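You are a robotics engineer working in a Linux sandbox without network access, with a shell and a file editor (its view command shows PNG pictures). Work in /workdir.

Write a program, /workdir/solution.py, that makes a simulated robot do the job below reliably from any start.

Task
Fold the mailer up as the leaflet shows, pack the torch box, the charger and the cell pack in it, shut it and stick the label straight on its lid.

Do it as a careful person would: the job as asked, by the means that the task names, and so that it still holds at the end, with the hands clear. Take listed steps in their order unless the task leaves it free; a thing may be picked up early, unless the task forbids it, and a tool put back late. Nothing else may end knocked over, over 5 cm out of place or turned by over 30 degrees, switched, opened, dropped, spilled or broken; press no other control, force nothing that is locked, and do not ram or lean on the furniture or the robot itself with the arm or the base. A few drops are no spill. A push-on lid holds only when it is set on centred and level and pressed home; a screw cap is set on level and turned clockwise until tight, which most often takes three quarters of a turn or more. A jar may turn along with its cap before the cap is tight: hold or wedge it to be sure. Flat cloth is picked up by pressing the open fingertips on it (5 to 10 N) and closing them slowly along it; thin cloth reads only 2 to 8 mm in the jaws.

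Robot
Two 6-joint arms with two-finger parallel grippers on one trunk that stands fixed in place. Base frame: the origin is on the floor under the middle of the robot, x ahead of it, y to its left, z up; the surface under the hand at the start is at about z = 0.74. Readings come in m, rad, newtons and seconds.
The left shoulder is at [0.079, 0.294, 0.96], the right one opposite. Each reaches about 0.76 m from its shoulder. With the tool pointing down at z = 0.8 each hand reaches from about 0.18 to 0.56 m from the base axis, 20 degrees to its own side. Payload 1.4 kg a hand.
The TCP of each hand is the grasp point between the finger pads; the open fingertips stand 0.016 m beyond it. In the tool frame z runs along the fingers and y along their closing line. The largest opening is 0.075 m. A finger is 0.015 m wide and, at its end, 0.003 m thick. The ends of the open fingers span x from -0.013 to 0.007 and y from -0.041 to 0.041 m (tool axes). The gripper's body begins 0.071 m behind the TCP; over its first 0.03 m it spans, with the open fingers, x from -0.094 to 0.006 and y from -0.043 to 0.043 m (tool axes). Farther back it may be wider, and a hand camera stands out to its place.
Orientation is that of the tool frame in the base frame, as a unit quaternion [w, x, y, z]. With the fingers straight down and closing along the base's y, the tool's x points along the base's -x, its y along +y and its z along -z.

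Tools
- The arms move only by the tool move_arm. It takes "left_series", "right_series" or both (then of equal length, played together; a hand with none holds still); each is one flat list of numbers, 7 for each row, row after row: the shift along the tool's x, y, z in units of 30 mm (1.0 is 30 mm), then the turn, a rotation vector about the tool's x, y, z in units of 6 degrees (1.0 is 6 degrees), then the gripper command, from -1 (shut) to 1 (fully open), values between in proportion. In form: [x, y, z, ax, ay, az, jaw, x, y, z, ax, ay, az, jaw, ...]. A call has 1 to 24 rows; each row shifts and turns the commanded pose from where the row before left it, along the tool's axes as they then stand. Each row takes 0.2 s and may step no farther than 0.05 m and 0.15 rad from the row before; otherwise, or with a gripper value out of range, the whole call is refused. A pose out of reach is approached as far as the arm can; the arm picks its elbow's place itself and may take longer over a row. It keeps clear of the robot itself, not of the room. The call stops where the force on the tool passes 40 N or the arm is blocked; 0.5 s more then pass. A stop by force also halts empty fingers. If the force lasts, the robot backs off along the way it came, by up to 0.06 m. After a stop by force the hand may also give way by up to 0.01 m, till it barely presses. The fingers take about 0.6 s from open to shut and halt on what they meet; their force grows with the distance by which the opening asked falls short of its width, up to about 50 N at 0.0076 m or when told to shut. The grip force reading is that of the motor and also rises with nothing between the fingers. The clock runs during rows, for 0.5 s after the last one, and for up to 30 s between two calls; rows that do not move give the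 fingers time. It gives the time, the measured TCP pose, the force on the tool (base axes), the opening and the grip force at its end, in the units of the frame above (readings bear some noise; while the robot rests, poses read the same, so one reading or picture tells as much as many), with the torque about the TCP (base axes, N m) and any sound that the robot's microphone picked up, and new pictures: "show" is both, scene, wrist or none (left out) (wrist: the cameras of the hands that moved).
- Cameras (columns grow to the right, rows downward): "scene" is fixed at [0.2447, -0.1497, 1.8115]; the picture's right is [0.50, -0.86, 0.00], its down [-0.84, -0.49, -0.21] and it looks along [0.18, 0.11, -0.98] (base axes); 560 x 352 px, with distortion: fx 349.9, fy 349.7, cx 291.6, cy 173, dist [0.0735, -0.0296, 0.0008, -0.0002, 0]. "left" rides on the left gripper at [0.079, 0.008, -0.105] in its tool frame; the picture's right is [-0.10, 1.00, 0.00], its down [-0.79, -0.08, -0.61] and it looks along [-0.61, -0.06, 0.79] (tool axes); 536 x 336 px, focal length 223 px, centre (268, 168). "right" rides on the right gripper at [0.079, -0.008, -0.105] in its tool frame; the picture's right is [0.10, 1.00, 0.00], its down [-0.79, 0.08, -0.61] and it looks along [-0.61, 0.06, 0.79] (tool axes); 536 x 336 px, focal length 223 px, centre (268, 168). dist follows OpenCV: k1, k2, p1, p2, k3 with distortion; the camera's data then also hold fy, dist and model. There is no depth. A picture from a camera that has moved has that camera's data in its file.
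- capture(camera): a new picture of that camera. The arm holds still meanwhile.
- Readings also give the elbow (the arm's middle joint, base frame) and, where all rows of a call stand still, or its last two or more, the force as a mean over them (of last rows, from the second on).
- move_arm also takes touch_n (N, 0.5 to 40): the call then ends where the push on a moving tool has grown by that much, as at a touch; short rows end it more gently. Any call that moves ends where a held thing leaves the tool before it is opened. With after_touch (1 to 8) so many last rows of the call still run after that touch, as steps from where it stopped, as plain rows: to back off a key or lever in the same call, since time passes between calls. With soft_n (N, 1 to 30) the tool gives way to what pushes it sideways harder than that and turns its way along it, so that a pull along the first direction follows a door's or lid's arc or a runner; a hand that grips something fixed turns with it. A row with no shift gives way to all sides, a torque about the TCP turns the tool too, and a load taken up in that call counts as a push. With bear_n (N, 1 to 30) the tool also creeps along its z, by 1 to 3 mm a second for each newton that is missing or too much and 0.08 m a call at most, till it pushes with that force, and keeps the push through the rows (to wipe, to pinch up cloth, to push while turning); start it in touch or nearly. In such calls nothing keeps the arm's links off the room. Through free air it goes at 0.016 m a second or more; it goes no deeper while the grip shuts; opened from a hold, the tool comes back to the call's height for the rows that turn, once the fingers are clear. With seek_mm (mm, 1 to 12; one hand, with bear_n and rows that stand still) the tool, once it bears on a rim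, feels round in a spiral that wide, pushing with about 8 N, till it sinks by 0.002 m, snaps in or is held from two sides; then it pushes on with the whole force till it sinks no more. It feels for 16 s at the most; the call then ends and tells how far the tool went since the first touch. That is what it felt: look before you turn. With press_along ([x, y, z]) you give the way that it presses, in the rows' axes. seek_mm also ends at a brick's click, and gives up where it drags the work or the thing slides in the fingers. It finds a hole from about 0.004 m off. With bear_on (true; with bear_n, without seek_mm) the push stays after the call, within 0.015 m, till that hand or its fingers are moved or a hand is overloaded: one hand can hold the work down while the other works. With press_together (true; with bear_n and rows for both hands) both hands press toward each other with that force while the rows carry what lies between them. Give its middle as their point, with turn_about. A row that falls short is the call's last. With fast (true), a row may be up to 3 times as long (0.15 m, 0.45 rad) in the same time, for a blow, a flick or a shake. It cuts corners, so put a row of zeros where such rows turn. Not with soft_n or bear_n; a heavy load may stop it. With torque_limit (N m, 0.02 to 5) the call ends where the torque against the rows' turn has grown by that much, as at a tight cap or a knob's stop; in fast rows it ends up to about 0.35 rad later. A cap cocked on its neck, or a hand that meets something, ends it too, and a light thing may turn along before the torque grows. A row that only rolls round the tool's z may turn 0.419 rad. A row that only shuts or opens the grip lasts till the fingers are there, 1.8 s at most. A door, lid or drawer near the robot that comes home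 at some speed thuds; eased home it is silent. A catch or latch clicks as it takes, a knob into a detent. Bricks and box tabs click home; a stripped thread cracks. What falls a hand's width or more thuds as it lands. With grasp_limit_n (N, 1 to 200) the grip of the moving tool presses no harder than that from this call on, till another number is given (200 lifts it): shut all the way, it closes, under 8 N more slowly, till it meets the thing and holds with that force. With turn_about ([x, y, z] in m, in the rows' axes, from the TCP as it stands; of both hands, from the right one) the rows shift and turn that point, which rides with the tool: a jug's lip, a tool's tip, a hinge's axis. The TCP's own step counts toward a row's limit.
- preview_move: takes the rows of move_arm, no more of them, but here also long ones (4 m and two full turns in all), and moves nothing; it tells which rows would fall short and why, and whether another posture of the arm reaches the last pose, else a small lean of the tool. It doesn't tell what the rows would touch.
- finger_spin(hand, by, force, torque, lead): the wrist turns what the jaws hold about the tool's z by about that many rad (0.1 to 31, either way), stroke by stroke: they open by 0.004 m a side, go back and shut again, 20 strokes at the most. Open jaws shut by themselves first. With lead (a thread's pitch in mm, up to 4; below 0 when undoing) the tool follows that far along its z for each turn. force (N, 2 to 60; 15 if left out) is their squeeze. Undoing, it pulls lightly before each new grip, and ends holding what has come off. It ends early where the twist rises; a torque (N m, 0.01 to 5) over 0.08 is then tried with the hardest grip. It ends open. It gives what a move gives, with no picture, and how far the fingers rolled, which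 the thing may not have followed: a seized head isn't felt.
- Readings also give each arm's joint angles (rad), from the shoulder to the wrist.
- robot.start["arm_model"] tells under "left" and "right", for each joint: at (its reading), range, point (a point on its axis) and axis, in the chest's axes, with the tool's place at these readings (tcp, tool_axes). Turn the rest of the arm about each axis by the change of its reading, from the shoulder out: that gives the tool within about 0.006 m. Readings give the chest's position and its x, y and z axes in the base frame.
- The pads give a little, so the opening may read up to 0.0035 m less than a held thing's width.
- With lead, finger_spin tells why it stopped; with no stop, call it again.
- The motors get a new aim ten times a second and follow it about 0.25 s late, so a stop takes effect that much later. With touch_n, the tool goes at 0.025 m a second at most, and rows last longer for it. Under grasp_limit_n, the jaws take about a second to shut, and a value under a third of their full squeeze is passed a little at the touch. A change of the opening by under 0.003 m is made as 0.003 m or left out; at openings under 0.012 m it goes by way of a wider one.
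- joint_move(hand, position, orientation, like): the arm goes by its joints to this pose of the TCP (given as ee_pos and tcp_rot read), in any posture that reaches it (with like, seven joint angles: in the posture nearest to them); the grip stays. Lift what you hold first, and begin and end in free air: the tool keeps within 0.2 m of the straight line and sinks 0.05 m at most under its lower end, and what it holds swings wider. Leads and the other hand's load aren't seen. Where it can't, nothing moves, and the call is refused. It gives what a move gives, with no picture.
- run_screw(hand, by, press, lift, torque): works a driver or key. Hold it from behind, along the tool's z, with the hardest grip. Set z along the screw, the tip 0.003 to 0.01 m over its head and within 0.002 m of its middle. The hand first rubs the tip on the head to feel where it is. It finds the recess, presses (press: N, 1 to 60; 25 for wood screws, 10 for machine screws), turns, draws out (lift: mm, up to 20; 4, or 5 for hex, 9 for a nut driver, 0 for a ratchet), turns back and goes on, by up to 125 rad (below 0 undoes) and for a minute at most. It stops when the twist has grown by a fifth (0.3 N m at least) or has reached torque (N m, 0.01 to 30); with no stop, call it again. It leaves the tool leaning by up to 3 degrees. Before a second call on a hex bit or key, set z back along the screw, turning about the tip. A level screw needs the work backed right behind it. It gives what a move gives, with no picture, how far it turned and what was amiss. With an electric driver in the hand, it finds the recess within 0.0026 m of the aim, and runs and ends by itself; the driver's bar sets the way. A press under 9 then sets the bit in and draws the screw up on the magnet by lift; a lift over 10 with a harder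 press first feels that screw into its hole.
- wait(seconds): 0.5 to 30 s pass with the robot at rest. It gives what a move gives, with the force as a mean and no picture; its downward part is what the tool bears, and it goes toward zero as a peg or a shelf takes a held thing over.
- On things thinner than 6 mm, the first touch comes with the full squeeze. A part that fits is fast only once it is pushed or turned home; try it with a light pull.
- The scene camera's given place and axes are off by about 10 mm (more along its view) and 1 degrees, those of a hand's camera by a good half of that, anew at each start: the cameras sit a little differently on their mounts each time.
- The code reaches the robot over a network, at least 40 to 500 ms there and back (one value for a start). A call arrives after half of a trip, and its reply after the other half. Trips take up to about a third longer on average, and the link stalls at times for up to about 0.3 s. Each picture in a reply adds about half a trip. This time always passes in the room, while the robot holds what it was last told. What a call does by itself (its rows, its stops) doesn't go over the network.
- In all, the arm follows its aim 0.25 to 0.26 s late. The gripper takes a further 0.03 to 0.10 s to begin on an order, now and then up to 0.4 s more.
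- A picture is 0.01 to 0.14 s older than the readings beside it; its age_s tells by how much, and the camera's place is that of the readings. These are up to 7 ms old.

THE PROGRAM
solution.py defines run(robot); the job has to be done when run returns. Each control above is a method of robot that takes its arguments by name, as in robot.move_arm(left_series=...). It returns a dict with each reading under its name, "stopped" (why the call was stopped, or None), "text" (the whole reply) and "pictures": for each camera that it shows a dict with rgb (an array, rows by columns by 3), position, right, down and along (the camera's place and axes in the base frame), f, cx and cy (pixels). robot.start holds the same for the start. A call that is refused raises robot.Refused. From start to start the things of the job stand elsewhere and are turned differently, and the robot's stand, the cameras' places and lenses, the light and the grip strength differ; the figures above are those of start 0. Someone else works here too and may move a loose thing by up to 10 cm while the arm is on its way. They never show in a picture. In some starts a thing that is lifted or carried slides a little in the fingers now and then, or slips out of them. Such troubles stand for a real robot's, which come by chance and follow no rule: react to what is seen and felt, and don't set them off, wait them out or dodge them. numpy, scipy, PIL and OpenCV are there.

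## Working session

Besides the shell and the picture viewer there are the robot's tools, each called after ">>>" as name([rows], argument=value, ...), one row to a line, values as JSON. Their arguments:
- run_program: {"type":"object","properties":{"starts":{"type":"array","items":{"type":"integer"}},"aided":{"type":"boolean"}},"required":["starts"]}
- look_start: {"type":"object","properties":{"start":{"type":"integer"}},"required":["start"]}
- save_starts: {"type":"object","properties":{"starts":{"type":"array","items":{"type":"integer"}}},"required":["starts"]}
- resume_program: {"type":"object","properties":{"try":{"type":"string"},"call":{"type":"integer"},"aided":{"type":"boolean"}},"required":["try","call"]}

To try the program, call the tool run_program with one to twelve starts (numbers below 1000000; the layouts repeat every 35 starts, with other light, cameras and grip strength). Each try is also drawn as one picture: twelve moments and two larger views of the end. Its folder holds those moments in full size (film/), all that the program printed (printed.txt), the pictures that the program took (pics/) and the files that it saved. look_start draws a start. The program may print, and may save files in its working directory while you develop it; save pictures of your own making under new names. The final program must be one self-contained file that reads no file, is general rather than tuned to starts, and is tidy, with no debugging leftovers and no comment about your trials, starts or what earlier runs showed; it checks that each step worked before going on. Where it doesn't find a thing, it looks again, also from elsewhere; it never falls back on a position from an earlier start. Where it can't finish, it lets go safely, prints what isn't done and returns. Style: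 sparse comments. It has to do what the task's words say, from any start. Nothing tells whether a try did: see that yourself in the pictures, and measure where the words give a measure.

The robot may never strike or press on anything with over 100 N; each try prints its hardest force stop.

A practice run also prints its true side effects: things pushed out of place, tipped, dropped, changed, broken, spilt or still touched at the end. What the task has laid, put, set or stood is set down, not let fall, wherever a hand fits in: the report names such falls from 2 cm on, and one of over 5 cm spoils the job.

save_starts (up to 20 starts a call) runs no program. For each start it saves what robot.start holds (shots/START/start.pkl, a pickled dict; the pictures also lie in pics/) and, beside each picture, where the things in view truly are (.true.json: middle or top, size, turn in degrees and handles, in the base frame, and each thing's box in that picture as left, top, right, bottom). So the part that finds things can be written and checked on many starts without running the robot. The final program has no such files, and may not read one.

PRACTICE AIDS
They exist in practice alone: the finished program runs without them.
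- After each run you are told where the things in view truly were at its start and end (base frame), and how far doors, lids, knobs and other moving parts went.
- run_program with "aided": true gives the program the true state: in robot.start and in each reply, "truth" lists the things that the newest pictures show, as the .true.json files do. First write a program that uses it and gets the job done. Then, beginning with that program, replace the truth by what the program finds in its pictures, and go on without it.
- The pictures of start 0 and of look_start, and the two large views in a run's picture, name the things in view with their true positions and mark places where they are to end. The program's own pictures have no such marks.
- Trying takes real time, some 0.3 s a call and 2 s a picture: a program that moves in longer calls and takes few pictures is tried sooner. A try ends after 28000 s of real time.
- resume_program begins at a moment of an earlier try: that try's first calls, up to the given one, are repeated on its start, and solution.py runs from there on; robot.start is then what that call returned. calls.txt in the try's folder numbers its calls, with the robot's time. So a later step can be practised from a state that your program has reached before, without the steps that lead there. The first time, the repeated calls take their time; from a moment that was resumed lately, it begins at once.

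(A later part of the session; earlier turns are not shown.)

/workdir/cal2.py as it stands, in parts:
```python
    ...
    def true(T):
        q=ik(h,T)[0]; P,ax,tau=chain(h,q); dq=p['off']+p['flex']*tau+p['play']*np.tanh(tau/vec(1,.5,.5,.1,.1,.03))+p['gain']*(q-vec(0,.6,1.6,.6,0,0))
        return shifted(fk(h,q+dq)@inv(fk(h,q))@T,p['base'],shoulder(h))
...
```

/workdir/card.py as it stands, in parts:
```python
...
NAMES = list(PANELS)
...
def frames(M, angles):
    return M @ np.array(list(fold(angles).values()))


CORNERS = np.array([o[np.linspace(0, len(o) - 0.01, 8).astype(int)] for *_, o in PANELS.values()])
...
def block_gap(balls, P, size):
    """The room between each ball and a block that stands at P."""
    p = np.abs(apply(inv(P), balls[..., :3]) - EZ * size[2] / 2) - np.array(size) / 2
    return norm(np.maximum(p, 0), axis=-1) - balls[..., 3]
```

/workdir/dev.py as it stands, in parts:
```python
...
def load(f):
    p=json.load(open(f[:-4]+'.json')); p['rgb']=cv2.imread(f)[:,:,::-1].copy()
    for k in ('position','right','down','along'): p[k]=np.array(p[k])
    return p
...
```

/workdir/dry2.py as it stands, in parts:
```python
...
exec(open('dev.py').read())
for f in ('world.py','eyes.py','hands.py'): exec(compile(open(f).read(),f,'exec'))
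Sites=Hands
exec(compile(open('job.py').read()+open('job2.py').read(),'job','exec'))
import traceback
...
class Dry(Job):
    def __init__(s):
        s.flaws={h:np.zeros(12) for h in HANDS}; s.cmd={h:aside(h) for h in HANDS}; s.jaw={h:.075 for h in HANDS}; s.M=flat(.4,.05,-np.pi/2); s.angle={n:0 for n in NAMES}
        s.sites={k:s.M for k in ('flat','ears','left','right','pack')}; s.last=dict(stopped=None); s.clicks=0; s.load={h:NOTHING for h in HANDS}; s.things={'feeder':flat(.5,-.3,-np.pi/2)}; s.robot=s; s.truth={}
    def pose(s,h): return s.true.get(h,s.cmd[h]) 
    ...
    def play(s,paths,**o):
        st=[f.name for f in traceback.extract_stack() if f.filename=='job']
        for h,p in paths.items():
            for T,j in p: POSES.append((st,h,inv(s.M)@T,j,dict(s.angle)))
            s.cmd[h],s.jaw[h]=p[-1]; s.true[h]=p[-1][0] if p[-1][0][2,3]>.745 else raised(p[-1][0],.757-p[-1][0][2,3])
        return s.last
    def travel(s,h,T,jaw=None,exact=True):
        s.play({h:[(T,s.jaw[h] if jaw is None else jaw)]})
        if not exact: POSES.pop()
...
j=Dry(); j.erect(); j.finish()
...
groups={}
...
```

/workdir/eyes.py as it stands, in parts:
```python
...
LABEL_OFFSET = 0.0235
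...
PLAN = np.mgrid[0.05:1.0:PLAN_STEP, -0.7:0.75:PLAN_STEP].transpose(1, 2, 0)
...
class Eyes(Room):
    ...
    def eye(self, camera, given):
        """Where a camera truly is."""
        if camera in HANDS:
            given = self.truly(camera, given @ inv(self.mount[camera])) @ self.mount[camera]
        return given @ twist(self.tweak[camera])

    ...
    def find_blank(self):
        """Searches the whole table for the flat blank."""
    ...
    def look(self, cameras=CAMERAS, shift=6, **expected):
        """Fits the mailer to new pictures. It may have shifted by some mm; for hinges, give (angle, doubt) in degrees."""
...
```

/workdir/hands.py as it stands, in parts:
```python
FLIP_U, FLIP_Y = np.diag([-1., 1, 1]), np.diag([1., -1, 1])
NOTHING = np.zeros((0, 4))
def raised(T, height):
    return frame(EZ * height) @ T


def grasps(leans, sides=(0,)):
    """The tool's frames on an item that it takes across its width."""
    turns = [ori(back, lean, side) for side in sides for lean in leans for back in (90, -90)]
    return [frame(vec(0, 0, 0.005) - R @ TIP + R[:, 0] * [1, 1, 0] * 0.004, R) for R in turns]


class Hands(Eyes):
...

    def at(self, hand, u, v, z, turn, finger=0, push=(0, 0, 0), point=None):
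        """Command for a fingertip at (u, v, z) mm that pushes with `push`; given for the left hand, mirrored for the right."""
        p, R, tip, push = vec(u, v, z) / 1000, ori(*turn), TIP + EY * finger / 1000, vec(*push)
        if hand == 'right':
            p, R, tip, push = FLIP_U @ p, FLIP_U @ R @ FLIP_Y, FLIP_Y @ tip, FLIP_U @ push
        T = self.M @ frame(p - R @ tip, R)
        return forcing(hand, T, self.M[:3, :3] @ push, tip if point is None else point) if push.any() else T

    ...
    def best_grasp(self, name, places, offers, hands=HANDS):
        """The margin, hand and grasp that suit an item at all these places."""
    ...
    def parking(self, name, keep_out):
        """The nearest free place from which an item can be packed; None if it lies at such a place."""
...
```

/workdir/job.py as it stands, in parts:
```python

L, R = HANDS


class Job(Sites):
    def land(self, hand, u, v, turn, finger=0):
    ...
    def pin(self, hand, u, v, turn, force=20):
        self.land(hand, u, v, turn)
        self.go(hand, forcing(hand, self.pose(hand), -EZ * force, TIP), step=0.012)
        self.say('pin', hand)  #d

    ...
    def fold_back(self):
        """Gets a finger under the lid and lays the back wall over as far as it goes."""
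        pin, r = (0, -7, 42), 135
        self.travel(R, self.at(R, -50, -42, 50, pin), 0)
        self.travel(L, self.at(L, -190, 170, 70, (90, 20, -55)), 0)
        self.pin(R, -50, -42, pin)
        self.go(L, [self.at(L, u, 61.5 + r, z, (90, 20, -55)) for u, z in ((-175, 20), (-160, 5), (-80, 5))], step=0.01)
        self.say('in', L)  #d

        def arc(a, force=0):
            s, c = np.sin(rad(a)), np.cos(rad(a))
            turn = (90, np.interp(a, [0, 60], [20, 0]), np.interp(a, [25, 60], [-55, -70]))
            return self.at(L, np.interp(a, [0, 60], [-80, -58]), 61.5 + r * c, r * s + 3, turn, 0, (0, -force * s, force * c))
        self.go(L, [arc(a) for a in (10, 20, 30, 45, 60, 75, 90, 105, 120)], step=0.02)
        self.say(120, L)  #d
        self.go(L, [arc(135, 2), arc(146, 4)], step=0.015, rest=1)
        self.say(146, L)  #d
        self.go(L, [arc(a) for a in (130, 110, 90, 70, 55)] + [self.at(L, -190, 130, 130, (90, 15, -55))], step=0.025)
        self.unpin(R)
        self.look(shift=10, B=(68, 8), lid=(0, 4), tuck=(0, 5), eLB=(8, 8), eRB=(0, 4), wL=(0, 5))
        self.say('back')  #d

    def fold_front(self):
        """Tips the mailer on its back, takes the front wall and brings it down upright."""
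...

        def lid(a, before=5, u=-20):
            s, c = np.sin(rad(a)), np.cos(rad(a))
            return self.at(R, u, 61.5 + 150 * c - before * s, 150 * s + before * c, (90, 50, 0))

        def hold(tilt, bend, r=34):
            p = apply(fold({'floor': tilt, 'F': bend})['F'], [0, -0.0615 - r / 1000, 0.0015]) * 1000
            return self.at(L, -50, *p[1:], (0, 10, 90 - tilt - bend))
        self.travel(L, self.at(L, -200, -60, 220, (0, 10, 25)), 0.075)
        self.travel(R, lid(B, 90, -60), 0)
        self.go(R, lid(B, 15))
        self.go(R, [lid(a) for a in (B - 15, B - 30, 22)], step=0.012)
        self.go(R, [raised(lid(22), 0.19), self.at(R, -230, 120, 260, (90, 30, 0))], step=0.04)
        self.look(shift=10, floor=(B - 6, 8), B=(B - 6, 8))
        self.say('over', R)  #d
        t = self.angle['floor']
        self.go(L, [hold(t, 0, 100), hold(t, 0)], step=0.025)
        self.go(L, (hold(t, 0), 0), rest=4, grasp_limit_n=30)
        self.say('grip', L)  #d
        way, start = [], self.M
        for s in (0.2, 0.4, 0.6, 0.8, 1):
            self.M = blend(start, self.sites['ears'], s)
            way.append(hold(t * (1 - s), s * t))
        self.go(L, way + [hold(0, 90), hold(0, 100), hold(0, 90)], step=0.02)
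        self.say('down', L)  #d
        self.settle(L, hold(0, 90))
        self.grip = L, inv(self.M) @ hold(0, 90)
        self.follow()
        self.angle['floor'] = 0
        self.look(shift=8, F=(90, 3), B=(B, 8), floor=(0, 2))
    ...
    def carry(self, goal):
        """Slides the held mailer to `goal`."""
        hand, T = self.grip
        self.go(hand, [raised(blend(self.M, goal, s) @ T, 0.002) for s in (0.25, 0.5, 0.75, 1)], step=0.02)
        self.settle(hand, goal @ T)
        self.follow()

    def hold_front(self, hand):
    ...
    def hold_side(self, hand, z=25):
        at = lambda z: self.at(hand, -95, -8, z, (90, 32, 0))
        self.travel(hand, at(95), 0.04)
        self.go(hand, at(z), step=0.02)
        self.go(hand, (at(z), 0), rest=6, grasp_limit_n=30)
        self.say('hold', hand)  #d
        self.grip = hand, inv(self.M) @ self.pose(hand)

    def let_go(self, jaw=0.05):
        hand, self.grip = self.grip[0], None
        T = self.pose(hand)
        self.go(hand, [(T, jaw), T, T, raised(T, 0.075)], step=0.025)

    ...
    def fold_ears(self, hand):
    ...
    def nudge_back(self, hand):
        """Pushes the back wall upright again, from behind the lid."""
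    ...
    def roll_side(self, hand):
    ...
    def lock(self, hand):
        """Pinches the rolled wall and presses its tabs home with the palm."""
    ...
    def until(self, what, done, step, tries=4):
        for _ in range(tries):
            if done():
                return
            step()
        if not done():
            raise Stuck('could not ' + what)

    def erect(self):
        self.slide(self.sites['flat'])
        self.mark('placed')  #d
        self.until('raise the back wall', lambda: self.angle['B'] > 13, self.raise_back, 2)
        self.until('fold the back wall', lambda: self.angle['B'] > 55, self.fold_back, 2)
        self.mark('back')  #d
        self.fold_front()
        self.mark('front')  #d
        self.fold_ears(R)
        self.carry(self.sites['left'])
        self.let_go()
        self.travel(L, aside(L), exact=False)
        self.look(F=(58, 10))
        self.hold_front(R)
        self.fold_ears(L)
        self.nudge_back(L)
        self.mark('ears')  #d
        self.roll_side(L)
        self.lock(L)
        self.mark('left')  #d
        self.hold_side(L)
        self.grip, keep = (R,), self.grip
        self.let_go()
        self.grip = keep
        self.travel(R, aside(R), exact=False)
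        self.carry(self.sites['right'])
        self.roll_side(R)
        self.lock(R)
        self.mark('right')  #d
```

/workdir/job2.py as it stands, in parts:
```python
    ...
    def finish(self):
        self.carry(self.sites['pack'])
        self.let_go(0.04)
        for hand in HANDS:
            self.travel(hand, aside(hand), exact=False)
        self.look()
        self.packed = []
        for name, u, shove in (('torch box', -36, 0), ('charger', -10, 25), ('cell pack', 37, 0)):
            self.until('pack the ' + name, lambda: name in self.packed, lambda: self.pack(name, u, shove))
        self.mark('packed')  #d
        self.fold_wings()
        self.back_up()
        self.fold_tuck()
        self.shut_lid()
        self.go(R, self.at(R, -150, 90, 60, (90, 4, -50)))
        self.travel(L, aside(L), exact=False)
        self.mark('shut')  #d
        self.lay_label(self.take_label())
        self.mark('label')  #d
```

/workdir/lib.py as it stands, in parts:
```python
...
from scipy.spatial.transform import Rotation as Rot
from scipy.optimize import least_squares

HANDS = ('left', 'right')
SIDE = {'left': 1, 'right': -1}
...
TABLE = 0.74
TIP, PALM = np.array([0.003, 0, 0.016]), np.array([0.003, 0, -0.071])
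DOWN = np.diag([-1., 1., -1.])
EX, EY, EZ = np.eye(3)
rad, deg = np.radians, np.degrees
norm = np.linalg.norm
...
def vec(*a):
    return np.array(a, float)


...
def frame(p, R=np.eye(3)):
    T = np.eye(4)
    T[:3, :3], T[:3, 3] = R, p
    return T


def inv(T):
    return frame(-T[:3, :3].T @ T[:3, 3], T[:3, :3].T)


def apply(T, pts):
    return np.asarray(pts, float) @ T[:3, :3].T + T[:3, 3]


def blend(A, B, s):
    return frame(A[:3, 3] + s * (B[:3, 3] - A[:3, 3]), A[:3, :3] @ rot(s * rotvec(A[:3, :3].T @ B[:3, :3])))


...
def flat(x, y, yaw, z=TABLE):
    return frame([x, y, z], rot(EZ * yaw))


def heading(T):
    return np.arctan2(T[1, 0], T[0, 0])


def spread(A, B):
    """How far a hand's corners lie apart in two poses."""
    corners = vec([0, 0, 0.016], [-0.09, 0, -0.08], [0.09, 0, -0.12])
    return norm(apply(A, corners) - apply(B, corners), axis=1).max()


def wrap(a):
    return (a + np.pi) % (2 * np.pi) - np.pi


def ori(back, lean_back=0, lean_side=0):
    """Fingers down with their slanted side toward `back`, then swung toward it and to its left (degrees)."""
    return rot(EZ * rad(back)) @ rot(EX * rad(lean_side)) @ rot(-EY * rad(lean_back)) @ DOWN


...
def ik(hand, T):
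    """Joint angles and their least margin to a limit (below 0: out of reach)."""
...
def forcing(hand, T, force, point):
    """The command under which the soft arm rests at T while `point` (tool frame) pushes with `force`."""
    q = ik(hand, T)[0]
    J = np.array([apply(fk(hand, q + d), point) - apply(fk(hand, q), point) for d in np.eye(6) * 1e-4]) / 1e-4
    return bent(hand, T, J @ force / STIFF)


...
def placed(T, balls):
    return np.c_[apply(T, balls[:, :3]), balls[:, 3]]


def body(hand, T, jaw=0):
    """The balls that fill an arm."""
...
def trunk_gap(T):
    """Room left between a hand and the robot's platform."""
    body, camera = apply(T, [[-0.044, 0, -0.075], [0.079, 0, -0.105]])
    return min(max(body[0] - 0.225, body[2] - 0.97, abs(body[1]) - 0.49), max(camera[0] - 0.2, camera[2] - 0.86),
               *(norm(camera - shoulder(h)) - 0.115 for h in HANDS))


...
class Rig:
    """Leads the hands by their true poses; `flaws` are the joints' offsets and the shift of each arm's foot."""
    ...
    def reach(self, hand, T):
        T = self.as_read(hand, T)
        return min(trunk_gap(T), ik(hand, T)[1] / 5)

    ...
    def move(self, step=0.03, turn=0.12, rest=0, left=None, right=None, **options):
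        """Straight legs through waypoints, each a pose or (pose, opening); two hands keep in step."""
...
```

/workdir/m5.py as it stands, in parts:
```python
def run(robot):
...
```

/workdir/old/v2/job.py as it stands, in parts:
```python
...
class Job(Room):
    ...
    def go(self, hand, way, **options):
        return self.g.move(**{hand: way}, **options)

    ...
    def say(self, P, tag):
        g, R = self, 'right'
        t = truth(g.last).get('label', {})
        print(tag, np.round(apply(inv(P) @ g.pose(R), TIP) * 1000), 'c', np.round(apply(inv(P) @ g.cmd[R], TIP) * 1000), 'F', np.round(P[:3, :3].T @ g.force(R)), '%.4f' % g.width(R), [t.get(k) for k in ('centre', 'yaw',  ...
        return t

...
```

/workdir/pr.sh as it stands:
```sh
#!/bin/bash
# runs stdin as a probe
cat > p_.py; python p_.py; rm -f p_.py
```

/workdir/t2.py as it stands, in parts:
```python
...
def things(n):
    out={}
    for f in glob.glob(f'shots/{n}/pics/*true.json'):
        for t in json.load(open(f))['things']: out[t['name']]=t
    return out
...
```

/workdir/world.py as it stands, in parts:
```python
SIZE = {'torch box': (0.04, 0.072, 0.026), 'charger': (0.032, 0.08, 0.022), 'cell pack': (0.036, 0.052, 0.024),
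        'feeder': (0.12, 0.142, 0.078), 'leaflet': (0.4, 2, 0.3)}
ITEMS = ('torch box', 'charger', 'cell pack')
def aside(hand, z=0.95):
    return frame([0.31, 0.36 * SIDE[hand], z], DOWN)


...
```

```bash
cd /workdir && ./pr.sh <<'E'
__name__='x'
exec(open('dry2.py').read())
xs=np.arange(.325,.476,.025); ys=(0,.05,.1,.15,.2)
for yaw in (-75,-60):
  print('yaw',yaw,'x:',xs,'y:',ys)
  for (k,h),ps in groups.items():
    if k in('hold_front','hold_side','nudge_back','back_up'): continue
    ps=ps[::max(1,len(ps)//40)]
    print('%-11s %s'%(k,h[0]),end=' ')
    for y in ys:
        print('|',end='')
        for x in xs:
            m=min(j.reach(h,flat(x,y,rad(yaw))@T) for T,_ in ps)
            print('#' if m>.02 else '+' if m>.008 else '-' if m>0 else '.',end='')
    print()
for key,(x,y,yaw) in ((('fold_front','right'),(.38,.1,-90)),(('fold_front','right'),(.36,.15,-75)),(('raise_back','right'),(.335,.1,-90)),(('fold_back','right'),(.335,.1,-90)),(('fold_back','left'),(.335,.1,-90))):
    ps=groups[key]; h=key[1]; M=flat(x,y,rad(yaw))
    print(key,x,y,yaw)
    for T,_ in ps[::max(1,len(ps)//14)]+ps[-1:]:
        q,m=ik(h,M@T)
        if j.reach(h,M@T)<.012: print('   ',np.round(apply(T,TIP)*1000),np.round(q,2),'%.2f %.3f'%(m,trunk_gap(M@T)))
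E
```

```text
yaw -75 x: [0.325 0.35  0.375 0.4   0.425 0.45  0.475] y: (0, 0.05, 0.1, 0.15, 0.2)
raise_back  r |+######|+######|+######|+####-.|+##-...
raise_back  l |#######|#######|######+|#####+.|####+..
fold_back   r |.-#####|.-#####|.-#####|.-#####|.-#####
fold_back   l |..-####|..-####|..-####|..-###-|..-#+..
fold_front  l |.-+####|.-+####|.-+####|.-+####|.-+####
fold_front  r |###+...|#+.....|.......|.......|.......
fold_ears   r |#+.....|##.....|##.....|#+.....|#......
fold_ears   l |..+####|..+####|..+####|..+####|..+##+.
roll_side   l |....###|....###|....###|....###|....###
lock        l |......#|......#|......#|......#|......#
roll_side   r |+######|+######|+######|+######|+######
lock        r |..+####|..+####|..+####|..+####|..+####
pack        l |.+#####|.+#####|.+#####|.+#####|.+#####
pack        r |-######|-######|-######|-######|-###+-.
fold_wings  l |..-####|..-####|..-####|.....-+|.......
fold_wings  r |.......|.#-....|.#.....|.......|.......
fold_tuck   l |+####+.|+######|+######|+######|+++####
shut_lid    l |..+####|..+####|..+####|..-####|...+###
lay_label   l |+######|+######|+######|+######|+######
lay_label   r |....###|....###|....###|....###|....###
yaw -60 x: [0.325 0.35  0.375 0.4   0.425 0.45  0.475] y: (0, 0.05, 0.1, 0.15, 0.2)
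raise_back  r |#######|#######|######.|####-..|##-....
raise_back  l |.######|.######|.+#####|.######|.######
fold_back   r |.+#####|.+#####|.+#####|.+#####|.+#####
fold_back   l |....###|....###|....###|....###|....###
fold_front  l |.--+###|.--+###|..-+###|.--+###|.--+###
fold_front  r |#-.....|+......|.......|.......|.......
fold_ears   r |.......|.......|.......|.......|.......
fold_ears   l |....+##|....+##|....+##|....+##|....+##
roll_side   l |......+|......+|......+|......+|......+
lock        l |......-|......-|......-|......-|......-
roll_side   r |#####..|#####-.|#####+.|#####+.|#####-.
lock        r |#######|#######|#######|#######|#######
pack        l |.+#####|.+#####|.+#####|.+#####|.+#####
pack        r |#######|#######|#######|#######|#####+.
fold_wings  l |....+##|...+###|...+###|...+###|...-###
fold_wings  r |.......|.......|.......|.......|.......
fold_tuck   l |####+..|######+|#######|#######|#######
shut_lid    l |...-###|...-###|...-###|...-###|...-###
lay_label   l |+######|+######|-######|+######|+######
lay_label   r |...-+##|...-###|...-###|...-###|...-###
('fold_front', 'right') 0.38 0.1 -90
    [ 20. 199. 213.] [ 0.75  1.18  0.24  1.   -0.55  0.54] -0.08 0.237
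    [ 55. 186. 252.] [ 0.71  1.08  0.24  1.14 -0.49  0.53] -0.07 0.225
('fold_front', 'right') 0.36 0.15 -75
    [ 20. 162. 110.] [ 0.9   1.2   0.61  0.57 -0.47  0.44] 0.05 0.185
    [ 20. 177.  96.] [ 0.88  1.41  0.25  0.72 -0.46  0.43] -0.05 0.199
    [ 20. 188.  79.] [ 0.87  1.45  0.24  0.68 -0.45  0.42] -0.06 0.210
    [ 20. 199.  61.] [ 0.86  1.48  0.24  0.64 -0.45  0.41] -0.08 0.220
    [ 20. 199. 137.] [ 0.86  1.34  0.24  0.78 -0.45  0.41] -0.15 0.220
    [ 20. 199. 213.] [ 0.86  1.21  0.24  0.91 -0.45  0.41] -0.28 0.220
    [ 55. 186. 252.] [ 0.81  1.12  0.24  1.05 -0.39  0.4 ] -0.29 0.218
    [125. 159. 255.] [ 0.71  1.06  0.24  1.19 -0.28  0.35] -0.15 0.215
    [195. 133. 258.] [ 0.59  1.01  0.24  1.33 -0.18  0.28] -0.06 0.214
    [230. 120. 260.] [ 0.52  0.99  0.24  1.4  -0.13  0.23] -0.06 0.213
('raise_back', 'right') 0.335 0.1 -90
    [ 71. -23. -53.] [ 0.88  0.85  1.8   0.28 -0.12  0.9 ] 0.89 0.010
    [ 77. -30. -60.] [ 0.88  0.86  1.8   0.29 -0.12  0.9 ] 0.90 0.006
    [ 84. -37. -66.] [ 0.89  0.88  1.81  0.3  -0.11  0.9 ] 0.90 0.001
    [ 90. -44. -72.] [ 0.89  0.9   1.81  0.32 -0.11  0.9 ] 0.90 -0.003
    [ 97. -51. -79.] [ 0.89  0.91  1.81  0.33 -0.11  0.9 ] 0.91 -0.008
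    [ 97. -51. -62.] [ 0.89  0.86  1.82  0.37 -0.11  0.9 ] 0.91 -0.008
    [ 97. -51. -46.] [ 0.89  0.82  1.82  0.42 -0.11  0.9 ] 0.92 -0.008
    [ 97. -51. -29.] [ 0.89  0.77  1.82  0.46 -0.11  0.9 ] 0.92 -0.008
    [ 97. -51. -13.] [ 0.89  0.73  1.82  0.51 -0.11  0.9 ] 0.91 -0.008
    [ 97. -51.   4.] [ 0.89  0.69  1.81  0.56 -0.11  0.9 ] 0.90 -0.007
    [ 97. -51.  22.] [ 0.89  0.65  1.79  0.62 -0.11  0.9 ] 0.89 0.011
('fold_back', 'right') 0.335 0.1 -90
    [ 50. -42.  50.] [ 1.3   0.85  1.55  0.66 -0.74 -0.25] 0.64 0.011
    [ 50. -42.  33.] [ 1.3   0.89  1.55  0.62 -0.74 -0.25] 0.64 0.009
    [ 50. -42.  16.] [ 1.3   0.93  1.56  0.57 -0.74 -0.25] 0.65 0.006
    [ 50. -42.  11.] [ 1.3   0.94  1.56  0.56 -0.74 -0.25] 0.65 0.006
    [ 50. -42.   6.] [ 1.3   0.95  1.55  0.55 -0.74 -0.25] 0.65 0.006
    [ 50. -42.   2.] [ 1.3   0.97  1.55  0.54 -0.74 -0.25] 0.64 0.006
    [ 50. -42.  -3.] [ 1.3   0.98  1.55  0.53 -0.74 -0.25] 0.64 0.006
    [ 50. -42.  -8.] [ 1.3   0.99  1.55  0.52 -0.74 -0.25] 0.64 0.006
    [ 50. -42.  -8.] [ 1.3   0.99  1.55  0.52 -0.74 -0.25] 0.64 0.006
    [ 53. -50. -17.] [ 1.3   0.99  1.56  0.52 -0.7  -0.24] 0.65 0.003
    [ 56. -57. -25.] [ 1.31  1.    1.58  0.52 -0.66 -0.24] 0.67 -0.001
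    [ 59. -65. -34.] [ 1.31  1.    1.59  0.51 -0.62 -0.23] 0.68 -0.004
    [ 62. -73. -42.] [ 1.31  1.01  1.6   0.51 -0.58 -0.23] 0.69 -0.008
    [ 64. -80. -51.] [ 1.31  1.01  1.61  0.5  -0.53 -0.22] 0.70 -0.012
    [ 67. -88. -59.] [ 1.31  1.02  1.62  0.49 -0.49 -0.22] 0.71 -0.017
    [ 70. -96. -68.] [ 1.31  1.03  1.63  0.48 -0.45 -0.22] 0.72 -0.021
    [ 70. -96. -49.] [ 1.31  0.98  1.65  0.52 -0.45 -0.22] 0.73 -0.021
    [ 70. -96. -31.] [ 1.31  0.93  1.65  0.57 -0.45 -0.22] 0.74 -0.021
    [ 70. -96. -12.] [ 1.31  0.88  1.66  0.61 -0.45 -0.22] 0.74 -0.021
    [ 70. -96.   6.] [ 1.31  0.83  1.65  0.66 -0.45 -0.22] 0.74 -0.021
    [ 70. -96.  24.] [ 1.31  0.79  1.65  0.71 -0.45 -0.22] 0.73 -0.021
    [ 70. -96.  43.] [ 1.31  0.75  1.63  0.76 -0.45 -0.22] 0.72 -0.021
    [ 70. -96.  43.] [ 1.31  0.75  1.63  0.76 -0.45 -0.22] 0.72 -0.021
('fold_back', 'left') 0.335 0.1 -90
    [-60. -54.  73.] [ 0.1   0.62  2.27  0.53 -1.16  0.27] 0.37 0.007
```

```bash
cd /workdir && python - <<'E'
s=open('job.py').read()
s=s.replace("pin, r = (0, -7, 42), 135","pin = (0, -7, 42)").replace("self.at(L, u, 61.5 + r, z, (90, 20, -55))","self.at(L, u, 196, z, (90, 20, -55))")
s=s.replace("""            s, c = np.sin(rad(a)), np.cos(rad(a))
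            turn = (90, np.interp(a, [0, 60], [20, 0])""","""            s, c, r = np.sin(rad(a)), np.cos(rad(a)), np.interp(a, [60, 130], [135, 115])
            turn = (90, np.interp(a, [0, 60], [20, 0])""")
s=s.replace("return self.at(R, u, 61.5 + 150 * c - before * s, 150 * s + before * c, (90, 50, 0))","return self.at(L, u, 61.5 + 140 * c - before * s, 140 * s + before * c, (90, 42, 0))")
s=s.replace('''        self.travel(L, self.at(L, -200, -60, 220, (0, 10, 25)), 0.075)
        self.travel(R, lid(B, 90, -60), 0)
        self.go(R, lid(B, 15))
        self.go(R, [lid(a) for a in (B - 15, B - 30, 22)], step=0.012)
        self.go(R, [raised(lid(22), 0.19), self.at(R, -230, 120, 260, (90, 30, 0))], step=0.04)
''','''        self.travel(R, aside(R), exact=False)
        self.travel(L, lid(B, 70, -40), 0)
        self.go(L, lid(B, 15))
        self.go(L, [lid(a) for a in (B - 15, B - 30, 22)], step=0.012)
        self.go(L, [self.at(L, -30, 160, 190, (90, 42, 0)), self.at(L, -220, 100, 230, (70, 30, 0))], step=0.04)
''').replace("self.say('over', R)","self.say('over')")
s=s.replace('''        self.go(L, [hold(t, 0, 100), hold(t, 0)], step=0.025)
''','''        self.travel(L, hold(t, 0, 100), 0.075)
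        self.go(L, hold(t, 0), step=0.025)
''')
s=s.replace("self.go(hand, forcing(hand, self.pose(hand), -EZ * force, TIP), step=0.012)","self.go(hand, self.pushing(hand, self.pose(hand), -EZ * force), step=0.012)")
open('job.py','w').write(s)
s=open('hands.py').read()
s=s.replace('''    def at(self, hand''','''    def pushing(self, hand, T, force, point=TIP):
        """The command that pushes from T with `force`, or with as much of it as is within reach."""
        for share in (1, 0.9, 0.8, 0.7, 0.6, 0.4):
            command = forcing(hand, T, share * force, point)
            if self.reach(hand, command) > 0.002:
                break
        return command

    def at(self, hand''').replace("return forcing(hand, T, self.M[:3, :3] @ push,","return self.pushing(hand, T, self.M[:3, :3] @ push,")
open('hands.py','w').write(s)
s=open('dry2.py').read()
s=s.replace("s.true[h]=p[-1][0] if p[-1][0][2,3]>.745 else raised(p[-1][0],.757-p[-1][0][2,3])","s.true[h]=s.rest.pop(h,None) if h in s.rest else p[-1][0] if p[-1][0][2,3]>.745 else raised(p[-1][0],.757-p[-1][0][2,3])")
s=s.replace("    true={}\n","    true={}; rest={}\n    def pushing(s,h,T,F,point=TIP):\n        s.rest[h]=T; return forcing(h,T,F*(.7 if norm(F)<21 else .85),point)\n")
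open('dry2.py','w').write(s)
E
./pr.sh <<'E'
__name__='x'
exec(open('dry2.py').read())
ST={'flat':('raise_back','fold_back','fold_front'),'ears':('fold_ears',),'side':('roll_side','lock'),'lid':('pack','fold_wings','back_up','fold_tuck','shut_lid'),'label':('lay_label',)}
sites=[flat(x,y,rad(w)) for x in np.arange(.335,.47,.025) for y in (0,.06,.12,.18) for w in (-100,-90,-80,-70)]
def spec(h,T):
    R=T[:3,:3]; p=apply(T,TIP)
    if h=='right': R=FLIP_U@R@FLIP_Y; p=FLIP_U@p
    b,s,l=Rot.from_matrix(R@DOWN.T).as_euler('ZXY',degrees=True)
    return (*[int(round(v)) for v in p*1000],(int(round(b)),int(round(-l)),int(round(s))))
for st,ks in ST.items():
  for h in HANDS:
    ps=[(k,T,jw) for k in ks for T,jw in groups.get((k,h),[])]; ps=ps[::max(1,len(ps)//110)]
    A=np.array([[j.reach(h,M@T) for M in sites] for _,T,_ in ps]).clip(-.004,.022); goal=A.min(0); now=goal*0+.022; print(st,h,'ok sites %.2f'%(goal>.005).mean())
    while (now-goal).max()>.006:
        i=np.argmax(np.maximum(now-A,0).sum(1)); gain=np.maximum(now-A[i],0).sum(); now=np.minimum(now,A[i]); print('    ',ps[i][0],spec(h,ps[i][1]),'%.2f'%gain)
E
```

```text
flat left ok sites 0.40
     raise_back (-175, 92, 53, (90, -8, -42)) 1.10
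     fold_front (-50, -77, 32, (0, 10, 28)) 0.52
     fold_back (-59, -41, 57, (93, -4, -68)) 0.04
     fold_front (-30, 160, 190, (90, 42, 0)) 0.02
flat right ok sites 0.70
     fold_back (-63, -78, -47, (0, -6, 30)) 0.68
     raise_back (-25, 25, 50, (90, 22, -15)) 0.14
     fold_back (-50, -42, 50, (0, -7, 42)) 0.01
ears left ok sites 0.59
     fold_ears (-193, 86, 11, (70, 15, -48)) 0.75
     fold_ears (-128, -80, 42, (0, 32, 10)) 0.43
ears right ok sites 0.54
     fold_ears (-193, 85, 14, (70, 15, -48)) 1.01
     fold_ears (-128, -80, 92, (0, 32, 10)) 0.17
     fold_ears (-128, 87, 13, (70, 15, -48)) 0.03
side left ok sites 0.42
     lock (-153, -84, -65, (86, 25, 11)) 1.65
side right ok sites 0.62
     lock (-177, -70, -76, (85, 28, 15)) 1.04
lid left ok sites 0.28
     fold_wings (-86, -21, 91, (91, 78, -1)) 1.69
     fold_wings (-154, 66, 198, (5, 30, -3)) 0.13
     fold_tuck (13, -2, 270, (0, 18, 18)) 0.03
lid right ok sites 0.31
     fold_wings (-154, 66, 198, (5, 30, -3)) 1.15
     fold_wings (-86, -21, 91, (91, 78, -1)) 0.54
     pack (-37, -1, 90, (90, 35, 0)) 0.04
label left ok sites 0.98
     lay_label (-120, -40, 200, (0, 30, 0)) 0.06
     lay_label (52, 34, 80, (90, 5, -28)) 0.02
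label right ok sites 0.50
     lay_label (10, -81, 120, (0, 10, 68)) 1.41
```

```bash
cd /workdir && sed -i 's/^from scipy.optimize import least_squares/from scipy.optimize import least_squares, minimize/' lib.py && cat > sites.py <<'E'


L, R = HANDS
WALLS = {'F': 90, 'B': 68}
HOLD_FRONT, HOLD_SIDE = [(-38, -61, 28, (0, 28, 0)), (-38, -75, 90, (0, 28, 0))], [(-95, -8, 25, (90, 32, 0))]
AT_EARS = [(-193, 86, 11, (70, 15, -48)), (-128, -80, 42, (0, 32, 10)), (-128, -80, 92, (0, 32, 10)), (-185, 113, 100, (90, 20, -55))]
AT_SIDE = [(-153, -84, -65, (86, 25, 11)), (-250, -8, 0, (90, 25, -22)), (-261, -8, 8, (90, 25, -40)), (-190, -8, 22, (90, 25, -62))]
AT_WINGS = [(-86, -21, 91, (91, 78, -1)), (-154, 66, 198, (5, 30, -3)), (-37, 0, 90, (90, 35, 0))]
# Each stage: where the mailer would best lie, its hinges, and the left and right hands' most telling poses.
STAGES = {
    'flat': ((0.38, 0.05), {}, [(-175, 92, 53, (90, -8, -42)), (-190, 92, 10, (90, -8, -42)), (-50, -77, 32, (0, 10, 28)),
                                (-59, -41, 57, (90, 0, -68)), (-30, 160, 190, (90, 42, 0)), (-175, 196, 10, (90, 20, -55))],
             [(-63, -78, -47, (0, -6, 30)), (-25, 25, 30, (90, 22, -15))]),
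    'right ears': ((0.39, 0.05), WALLS, [(-50, -61, 36, (0, 10, 0)), (-50, -56, 36, (0, 10, -10))], AT_EARS),
    'left ears': ((0.39, 0.03), WALLS, AT_EARS, HOLD_FRONT),
    'left side': ((0.45, 0.05), WALLS, AT_SIDE, HOLD_FRONT),
    'right side': ((0.45, 0.08), {**WALLS, 'B': 90, 'Lo': 90, 'Lt': 90, 'Li': 90}, HOLD_SIDE, AT_SIDE),
    'packing': ((0.41, 0.02), {**WALLS, 'B': 90, **{s + p: 90 for s in 'LR' for p in 'oti'}},
                AT_WINGS + [(13, -2, 270, (0, 18, 18))], AT_WINGS + [(-150, 110, 60, (90, 4, -50)), (-10, -62, 120, (0, 10, 68))])}


def card_balls(M, angles):
    """Small balls all over the card."""
    out = []
    for T, corners in zip(frames(M, angles), CORNERS):
        low, high = corners.min(0), corners.max(0)
        us, vs = (np.linspace(low[k], high[k], int((high[k] - low[k]) / 0.025) + 2) for k in (0, 1))
        out.append(apply(T, [[u, v, 0] for u in us for v in vs]))
    return np.pad(np.vstack(out), ((0, 0), (0, 1)))


def least(cost, starts, steps):
    runs = [minimize(cost, x, method='Nelder-Mead', options=dict(initial_simplex=np.vstack([x, x + np.diag(steps)]), maxfev=90)) for x in starts]
    return min(runs, key=lambda run: run.fun).x


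class Sites(Hands):
    """Plans where the mailer lies at each stage, and gets it there."""

    def crowding(self, card, arms=NOTHING):
        """How badly the card and the arms come up against what cannot be moved."""
        balls = np.vstack([card, arms])
        gaps = [block_gap(balls, self.things['feeder'], SIZE['feeder']).min() - 0.01, self.foot - (balls[:, 0] + balls[:, 3]).max() + 0.008,
                card[:, 0].min() - 0.16, (balls[:, 1] - balls[:, 3]).min() - self.wall]
        return sum(max(0, 0.02 - g) + 5 * max(0, 0.01 - g) for g in gaps)

    def site(self, stage):
        """The best place for a stage, and the balls that the card and the arms fill there."""
        home, angles, *specs = STAGES[stage]
        poses = [(hand, inv(self.M) @ self.at(hand, *spec)) for hand, some in zip(HANDS, specs) for spec in some]
        card = card_balls(np.eye(4), angles)

        def filled(M):
            return placed(M, card), np.vstack([body(hand, M @ T, 0.05) for hand, T in poses])

        def cost(p):
            M = flat(*p)
            reach = np.array([self.reach(hand, M @ T) for hand, T in poses])
            strain = np.maximum(0.022 - reach, 0).sum() + 5 * np.maximum(0.004 - reach, 0).sum()
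            return strain + self.crowding(*filled(M)) + 0.4 * (((p - [*home, -np.pi / 2]) * [1.5, 1, 0.3]) ** 2).sum()
        p = least(cost, [vec(*home, -np.pi / 2), vec(home[0] - 0.02, 0.15, -1.4)], [-0.02, 0.04, 0.1])
        self.say('site', stage, flat(*p), cost(p), min(self.reach(hand, flat(*p) @ T) for hand, T in poses), self.crowding(*filled(flat(*p))))  #d
        return flat(*p), np.vstack(filled(flat(*p)))

    def strokes(self, goal):
        """The flat blank's places on its way to the goal."""
        turn = wrap(heading(goal) - heading(self.M))
        count, card, way = int(abs(turn) / 0.7) + 1, card_balls(np.eye(4), {}), [self.M]
        for k in range(1, count):
            def place(p):
                return flat(*p, heading(self.M) + turn * k / count) @ frame(-EY * 0.06)

            def cost(p):
                swept = [place(p), blend(way[-1], place(p), 0.5), blend(place(p), goal, 0.5 if k == count - 1 else 0)]
                return sum(self.crowding(placed(M, card)) for M in swept) + 0.4 * norm(p - [0.44, 0.06]) ** 2
            way.append(place(least(cost, [apply(way[-1], EY * 0.06)[:2]], [0.02, 0.03])))
        return way[1:] + [goal]

    def plan(self):
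        """Chooses the sites and clears the items out of them."""
        self.sites, keep_out = {}, []
        for stage in STAGES:
            self.sites[stage], balls = self.site(stage)
            keep_out.append(balls)
        way = [self.M] + self.strokes(self.sites['flat'])
        keep_out += [card_balls(blend(A, B, s), {}) for A, B in zip(way, way[1:]) for s in (0.25, 0.5, 0.75, 1)]
        self.keep_out = np.vstack(keep_out)
        for name in sorted(ITEMS, key=lambda name: self.things[name][0, 3]):
            self.park(name, self.keep_out[self.keep_out[:, 2] - self.keep_out[:, 3] < TABLE + 0.05])

    def slide(self, goal):
        """Slides the flat blank toward the goal, with a fingertip of each hand."""
        end = self.strokes(goal)[0]
        half = blend(self.M, end, 0.5)
        spots = {h: EY * (0.04 - 0.03 * half[0, 1]) + half[1, :3] * 0.085 * SIDE[h] for h in HANDS}

        def on(hand, M, z, turn):
            return frame(apply(M, spots[hand] + EZ * z) - turn @ TIP, turn)
        turns = {h: max((ori(-20 * SIDE[h], lean) for lean in (10, 20, 30, 40)),
                        key=lambda turn: min(0.03, *(self.reach(h, on(h, M, 0.02, turn)) for M in (self.M, end)))) for h in HANDS}
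        before = self.M
        for h in HANDS:
            self.travel(h, on(h, self.M, 0.06, turns[h]), 0)
        if not self.unmoved(before):
            return
        self.move(**{h: on(h, self.M, 0.015, turns[h]) for h in HANDS}, step=0.02)
        self.move(**{h: on(h, self.M, -0.002, turns[h]) for h in HANDS}, step=0.005)
        self.move(**{h: [self.pushing(h, on(h, blend(self.M, end, s), 0.001, turns[h]), -EZ * 5) for s in np.linspace(0, 1, 5)] for h in HANDS}, step=0.01, rest=1)
        for _ in range(2):
            self.move(**{h: frame((apply(end, spots[h]) - apply(self.pose(h), TIP)) * [1, 1, 0]) @ self.cmd[h] for h in HANDS}, step=0.005, rest=1)
        self.move(**{h: [raised(self.pose(h), z) for z in (0.003, 0.09)] for h in HANDS}, step=0.02)
        self.M = end
        if self.look(shift=12).quality < 0.6:
            self.refind()
        self.say('slid', end)  #d

    def refind(self):
        for hand in HANDS:
            self.travel(hand, aside(hand), exact=False)
        self.find_blank()

    def unmoved(self, before):
        """Whether the mailer still lies where the hands were sent to."""
        if self.look().quality < 0.5:
            self.refind()
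            return False
        return spread(before, self.M) < 0.015
E
python - <<'E'
s=open('job.py').read()
s=s.replace("L, R = HANDS\n\n\n","")
s=s.replace("self.sites['ears']","self.sites['right ears']")
a=s.index("    def erect(self):")
s=s[:a]+'''    def erect(self):
        self.until('line up the blank', lambda: spread(self.M, self.sites['flat']) < 0.009, lambda: self.slide(self.sites['flat']), 12)
        self.mark('placed')  #d
        self.until('raise the back wall', lambda: self.angle['B'] > 13, self.raise_back, 2)
        self.until('fold the back wall', lambda: self.angle['B'] > 55, self.fold_back, 2)
        self.mark('back')  #d
        self.fold_front()
        self.mark('front')  #d
        self.fold_ears(R)
        self.carry(self.sites['left ears'])
        self.let_go(L)
        self.travel(L, aside(L), exact=False)
        self.look(F=(58, 10))
        self.hold_front(R)
        self.fold_ears(L)
        self.nudge_back(L)
        self.mark('ears')  #d
        self.carry(self.sites['left side'])
        self.roll_side(L)
        self.lock(L)
        self.mark('left')  #d
        self.hold_side(L)
        self.let_go(R)
        self.travel(R, aside(R), exact=False)
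        self.carry(self.sites['right side'])
        self.roll_side(R)
        self.lock(R)
        self.mark('right')  #d
'''
s=s.replace('''    def let_go(self, jaw=0.05):
        hand, self.grip = self.grip[0], None
''','''    def let_go(self, hand, jaw=0.05):
''')
open('job.py','w').write(s)
s=open('job2.py').read()
s=s.replace("self.sites['pack']","self.sites['packing']").replace("self.let_go(0.04)","self.let_go(L, 0.04)")
open('job2.py','w').write(s)
s=open('dry2.py').read()
s=s.replace("Sites=Hands\n","exec(compile(open('sites.py').read(),'sites.py','exec'))\n").replace("('flat','ears','left','right','pack')","STAGES")
open('dry2.py','w').write(s)
E
cat > tp.py <<'E'
# planner on the 35 layouts with true places
exec(open('dev.py').read())
for f in ('world.py','eyes.py','hands.py','sites.py'): exec(compile(open(f).read(),f,'exec'))
LAY=pickle.load(open('layouts.pkl','rb'))
class F:
    def __init__(s,st): s.start=st
def fmt(P): return '(%.0f %.0f %.0f)'%(*P[:2,3]*1000,deg(heading(P)))
def say(j,*a,**k):
    if a[0]=='site': print(fmt(a[2]),'%.0f/%.0f'%(a[4]*1000,a[5]*1000),end=' ')
Rig.say=say
def setup(i):
    j=Sites(F(pickle.load(open(f'shots/{i}/start.pkl','rb')))); P,T=LAY[i]
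    j.foot=round((apply(P,[0,-.08,0])[0])/.05)*.05; j.things['leaflet']=flat(j.foot+.2,0,0)
    g=lambda n: flat(*T[n]['centre'][:2],rad(T[n]['yaw']))
    j.M=g('mailer'); j.angle={n:0 for n in NAMES}
    for n in ITEMS: j.things[n]=g(n)
    j.things['feeder']=g('label')@frame(EY*LABEL_OFFSET); j.wall=min(-.5,min(j.things[n][1,3] for n in ITEMS+('feeder',))-.11); j.level=TABLE+.005
    j.bare=(PLAN[...,1]<max(.45,max(j.things[n][1,3] for n in ITEMS)+.06,j.things['feeder'][1,3]+.8))
    return j
if __name__=='__main__':
  for i in map(int,sys.argv[1:]):
    j=setup(i); t=time.process_time(); print(i,j.foot,end=' ')
    out=[]
    def park(name,keep):
        Q=j.parking(name,keep)
        if Q is None: out.append('stay'); return
        P=j.things[name]; m=max(j.best_grasp(name,[P,e],grasps((20,35,5,-10,50),(0,10,-10)))[0] for e in (Q,Q@flat(0,0,np.pi,0)))
        out.append('%s %s>%s m%.0f g%.0f'%(name[:2],fmt(P),fmt(Q),min([*block_gap(keep,Q,SIZE[name])])*1000,m*1000)); j.things[name]=Q
    j.park=park; j.plan()
    w=j.strokes(j.sites['flat']); c=card_balls(np.eye(4),{})
    print('\n     ',*out,'| way',*[fmt(M)+'%.0f'%(1000*j.crowding(placed(M,c))) for M in w[:-1]],'%.0fs'%(time.process_time()-t))
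E
python tp.py 1 2 4 9 28 30 31 > /tmp/a.txt & python tp.py 6 8 11 27 32 3 15 > /tmp/b.txt; wait; cat /tmp/a.txt /tmp/b.txt
```

```text
1 0.75 (380 50 -90) 32/0 (389 60 -90) 68/0 (390 30 -90) 67/0 (450 50 -90) 45/0 (447 105 -91) 39/0 (410 20 -90) 32/0 
      stay ce (317 -252 -79)>(322 -252 -45) m23 g29 ch (607 314 164)>(578 372 -82) m19 g28 | way 5s
2 0.7000000000000001 (374 139 -86) 25/0 (365 209 -88) 47/0 (391 143 -86) 41/0 (437 143 -89) 31/0 (469 263 -77) 34/0 (388 92 -81) 9/10 
      to (293 424 32)>(338 500 -54) m25 g30 ce (312 -197 -94)>(306 -204 -34) m83 g18 ch (584 303 -155)>(578 484 -70) m25 g30 | way 6s
4 0.7000000000000001 (372 70 -92) 22/0 (378 176 -81) 24/0 (374 28 -94) 60/0 (446 95 -89) 40/0 (458 95 -105) 22/0 (386 96 -81) 7/10 
      ce (285 -137 34)>(354 -284 -87) m29 g30 to (302 296 -10)>(338 452 -61) m21 g30 ch (577 391 -52)>(578 404 -79) m21 g30 | way (454 139 158)0 (416 205 -166)0 (386 134 -129)0 7s
9 0.7000000000000001 (372 152 -81) 23/0 (377 229 -86) 58/0 (363 81 -95) 45/0 (452 163 -88) 43/0 (436 -28 -94) 22/130 (383 117 -79) 4/38 
      ch (268 321 -28)>(274 500 -13) m22 g23 stay to (370 479 -96)>(386 548 -53) m25 g30 | way 6s
28 0.65 (352 79 -90) 4/45 (370 194 -84) 55/0 (382 86 -90) 56/0 (442 104 -90) 38/0 (467 144 -111) 22/0 (402 19 -93) 23/193 
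      to (294 414 56)>(338 484 -57) m31 g29 stay ch (465 434 147)>(482 484 -66) m19 g30 | way 6s
30 0.75 (377 118 -85) 27/0 (382 34 -94) 51/0 (390 30 -90) 67/0 (426 58 -94) 32/0 (446 80 -91) 37/0 (396 -12 -98) 23/0 
      to (331 424 -79)>(354 420 -68) m22 g30 ce (336 -206 104)>(354 -268 -84) m19 g30 ch (572 350 95)>(514 452 -71) m20 g30 | way 6s
31 0.65 (351 145 -90) 3/41 (374 224 -93) 43/0 (393 144 -88) 30/0 (465 109 -79) 36/0 (460 262 -80) 39/0 (413 13 -95) 22/7 
      ce (234 -168 101)>(354 -380 -105) m212 g-2 to (315 471 -140)>(338 516 -52) m23 g30 ch (402 433 151)>(466 500 -64) m21 g30 | way 7s
6 0.75 (380 50 -90) 32/0 (390 50 -90) 67/0 (390 30 -90) 67/0 (450 50 -90) 45/0 (450 80 -90) 45/0 (410 20 -90) 32/0 
      to (387 301 -88)>(354 356 -45) m20 g30 ce (426 -411 -3)>(402 -412 -108) m114 g7 ch (542 238 -8)>(546 372 -82) m23 g30 | way (540 19 48)0 (454 2 13)0 (418 4 -21)0 (390 26 -56)0 5s
8 0.7000000000000001 (380 50 -90) 32/0 (390 50 -90) 67/0 (390 30 -90) 67/0 (450 50 -90) 45/0 (451 83 -90) 47/0 (410 20 -90) 32/0 
      to (360 394 -136)>(354 388 -39) m23 g30 ce (406 -118 115)>(578 -140 -73) m24 g30 ch (475 293 -142)>(546 372 -82) m23 g30 | way 5s
11 0.7000000000000001 (383 79 -89) 30/0 (372 145 -95) 36/0 (389 79 -90) 57/0 (447 78 -92) 47/0 (458 187 -83) 73/0 (410 20 -90) 32/0 
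      ce (256 -198 -74)>(274 -156 -22) m29 g12 ch (261 222 -99)>(290 404 -31) m36 g17 to (506 418 -31)>(546 420 -76) m23 g30 | way (388 95 -49)0 6s
27 0.8 (379 61 -89) 30/0 (386 46 -92) 59/0 (390 30 -90) 67/0 (450 50 -90) 45/0 (450 80 -90) 45/0 (397 4 -96) 22/0 
      ch (380 397 -151)>(386 420 -70) m21 g30 ce (490 -269 3)>(514 -284 -88) m22 g30 stay | way 4s
32 0.75 (379 81 -86) 30/0 (376 12 -99) 33/0 (390 30 -90) 67/0 (425 68 -98) 43/0 (439 115 -94) 25/0 (392 -69 -99) 20/0 
      stay ce (414 -220 -4)>(370 -268 -84) m22 g30 stay | way (435 155 159)0 (416 241 -162)0 (381 204 -124)0 6s
3 0.7000000000000001 (373 88 -91) 23/0 (359 210 -89) 39/0 (378 90 -91) 53/0 (438 115 -92) 37/0 (466 149 -111) 22/0 (378 122 -78) -0/10 
      stay ce (292 -135 -99)>(354 -220 -75) m27 g4 to (518 392 -113)>(546 420 -76) m24 g30 | way 6s
15 0.75 (380 50 -90) 32/0 (385 82 -92) 56/0 (390 30 -90) 67/0 (450 50 -90) 45/0 (456 150 -92) 46/0 (410 20 -90) 32/0 
      ce (227 -404 -120)>(306 -412 -149) m105 g-1 stay to (545 182 -3)>(546 388 -80) m27 g30 | way 5s
```

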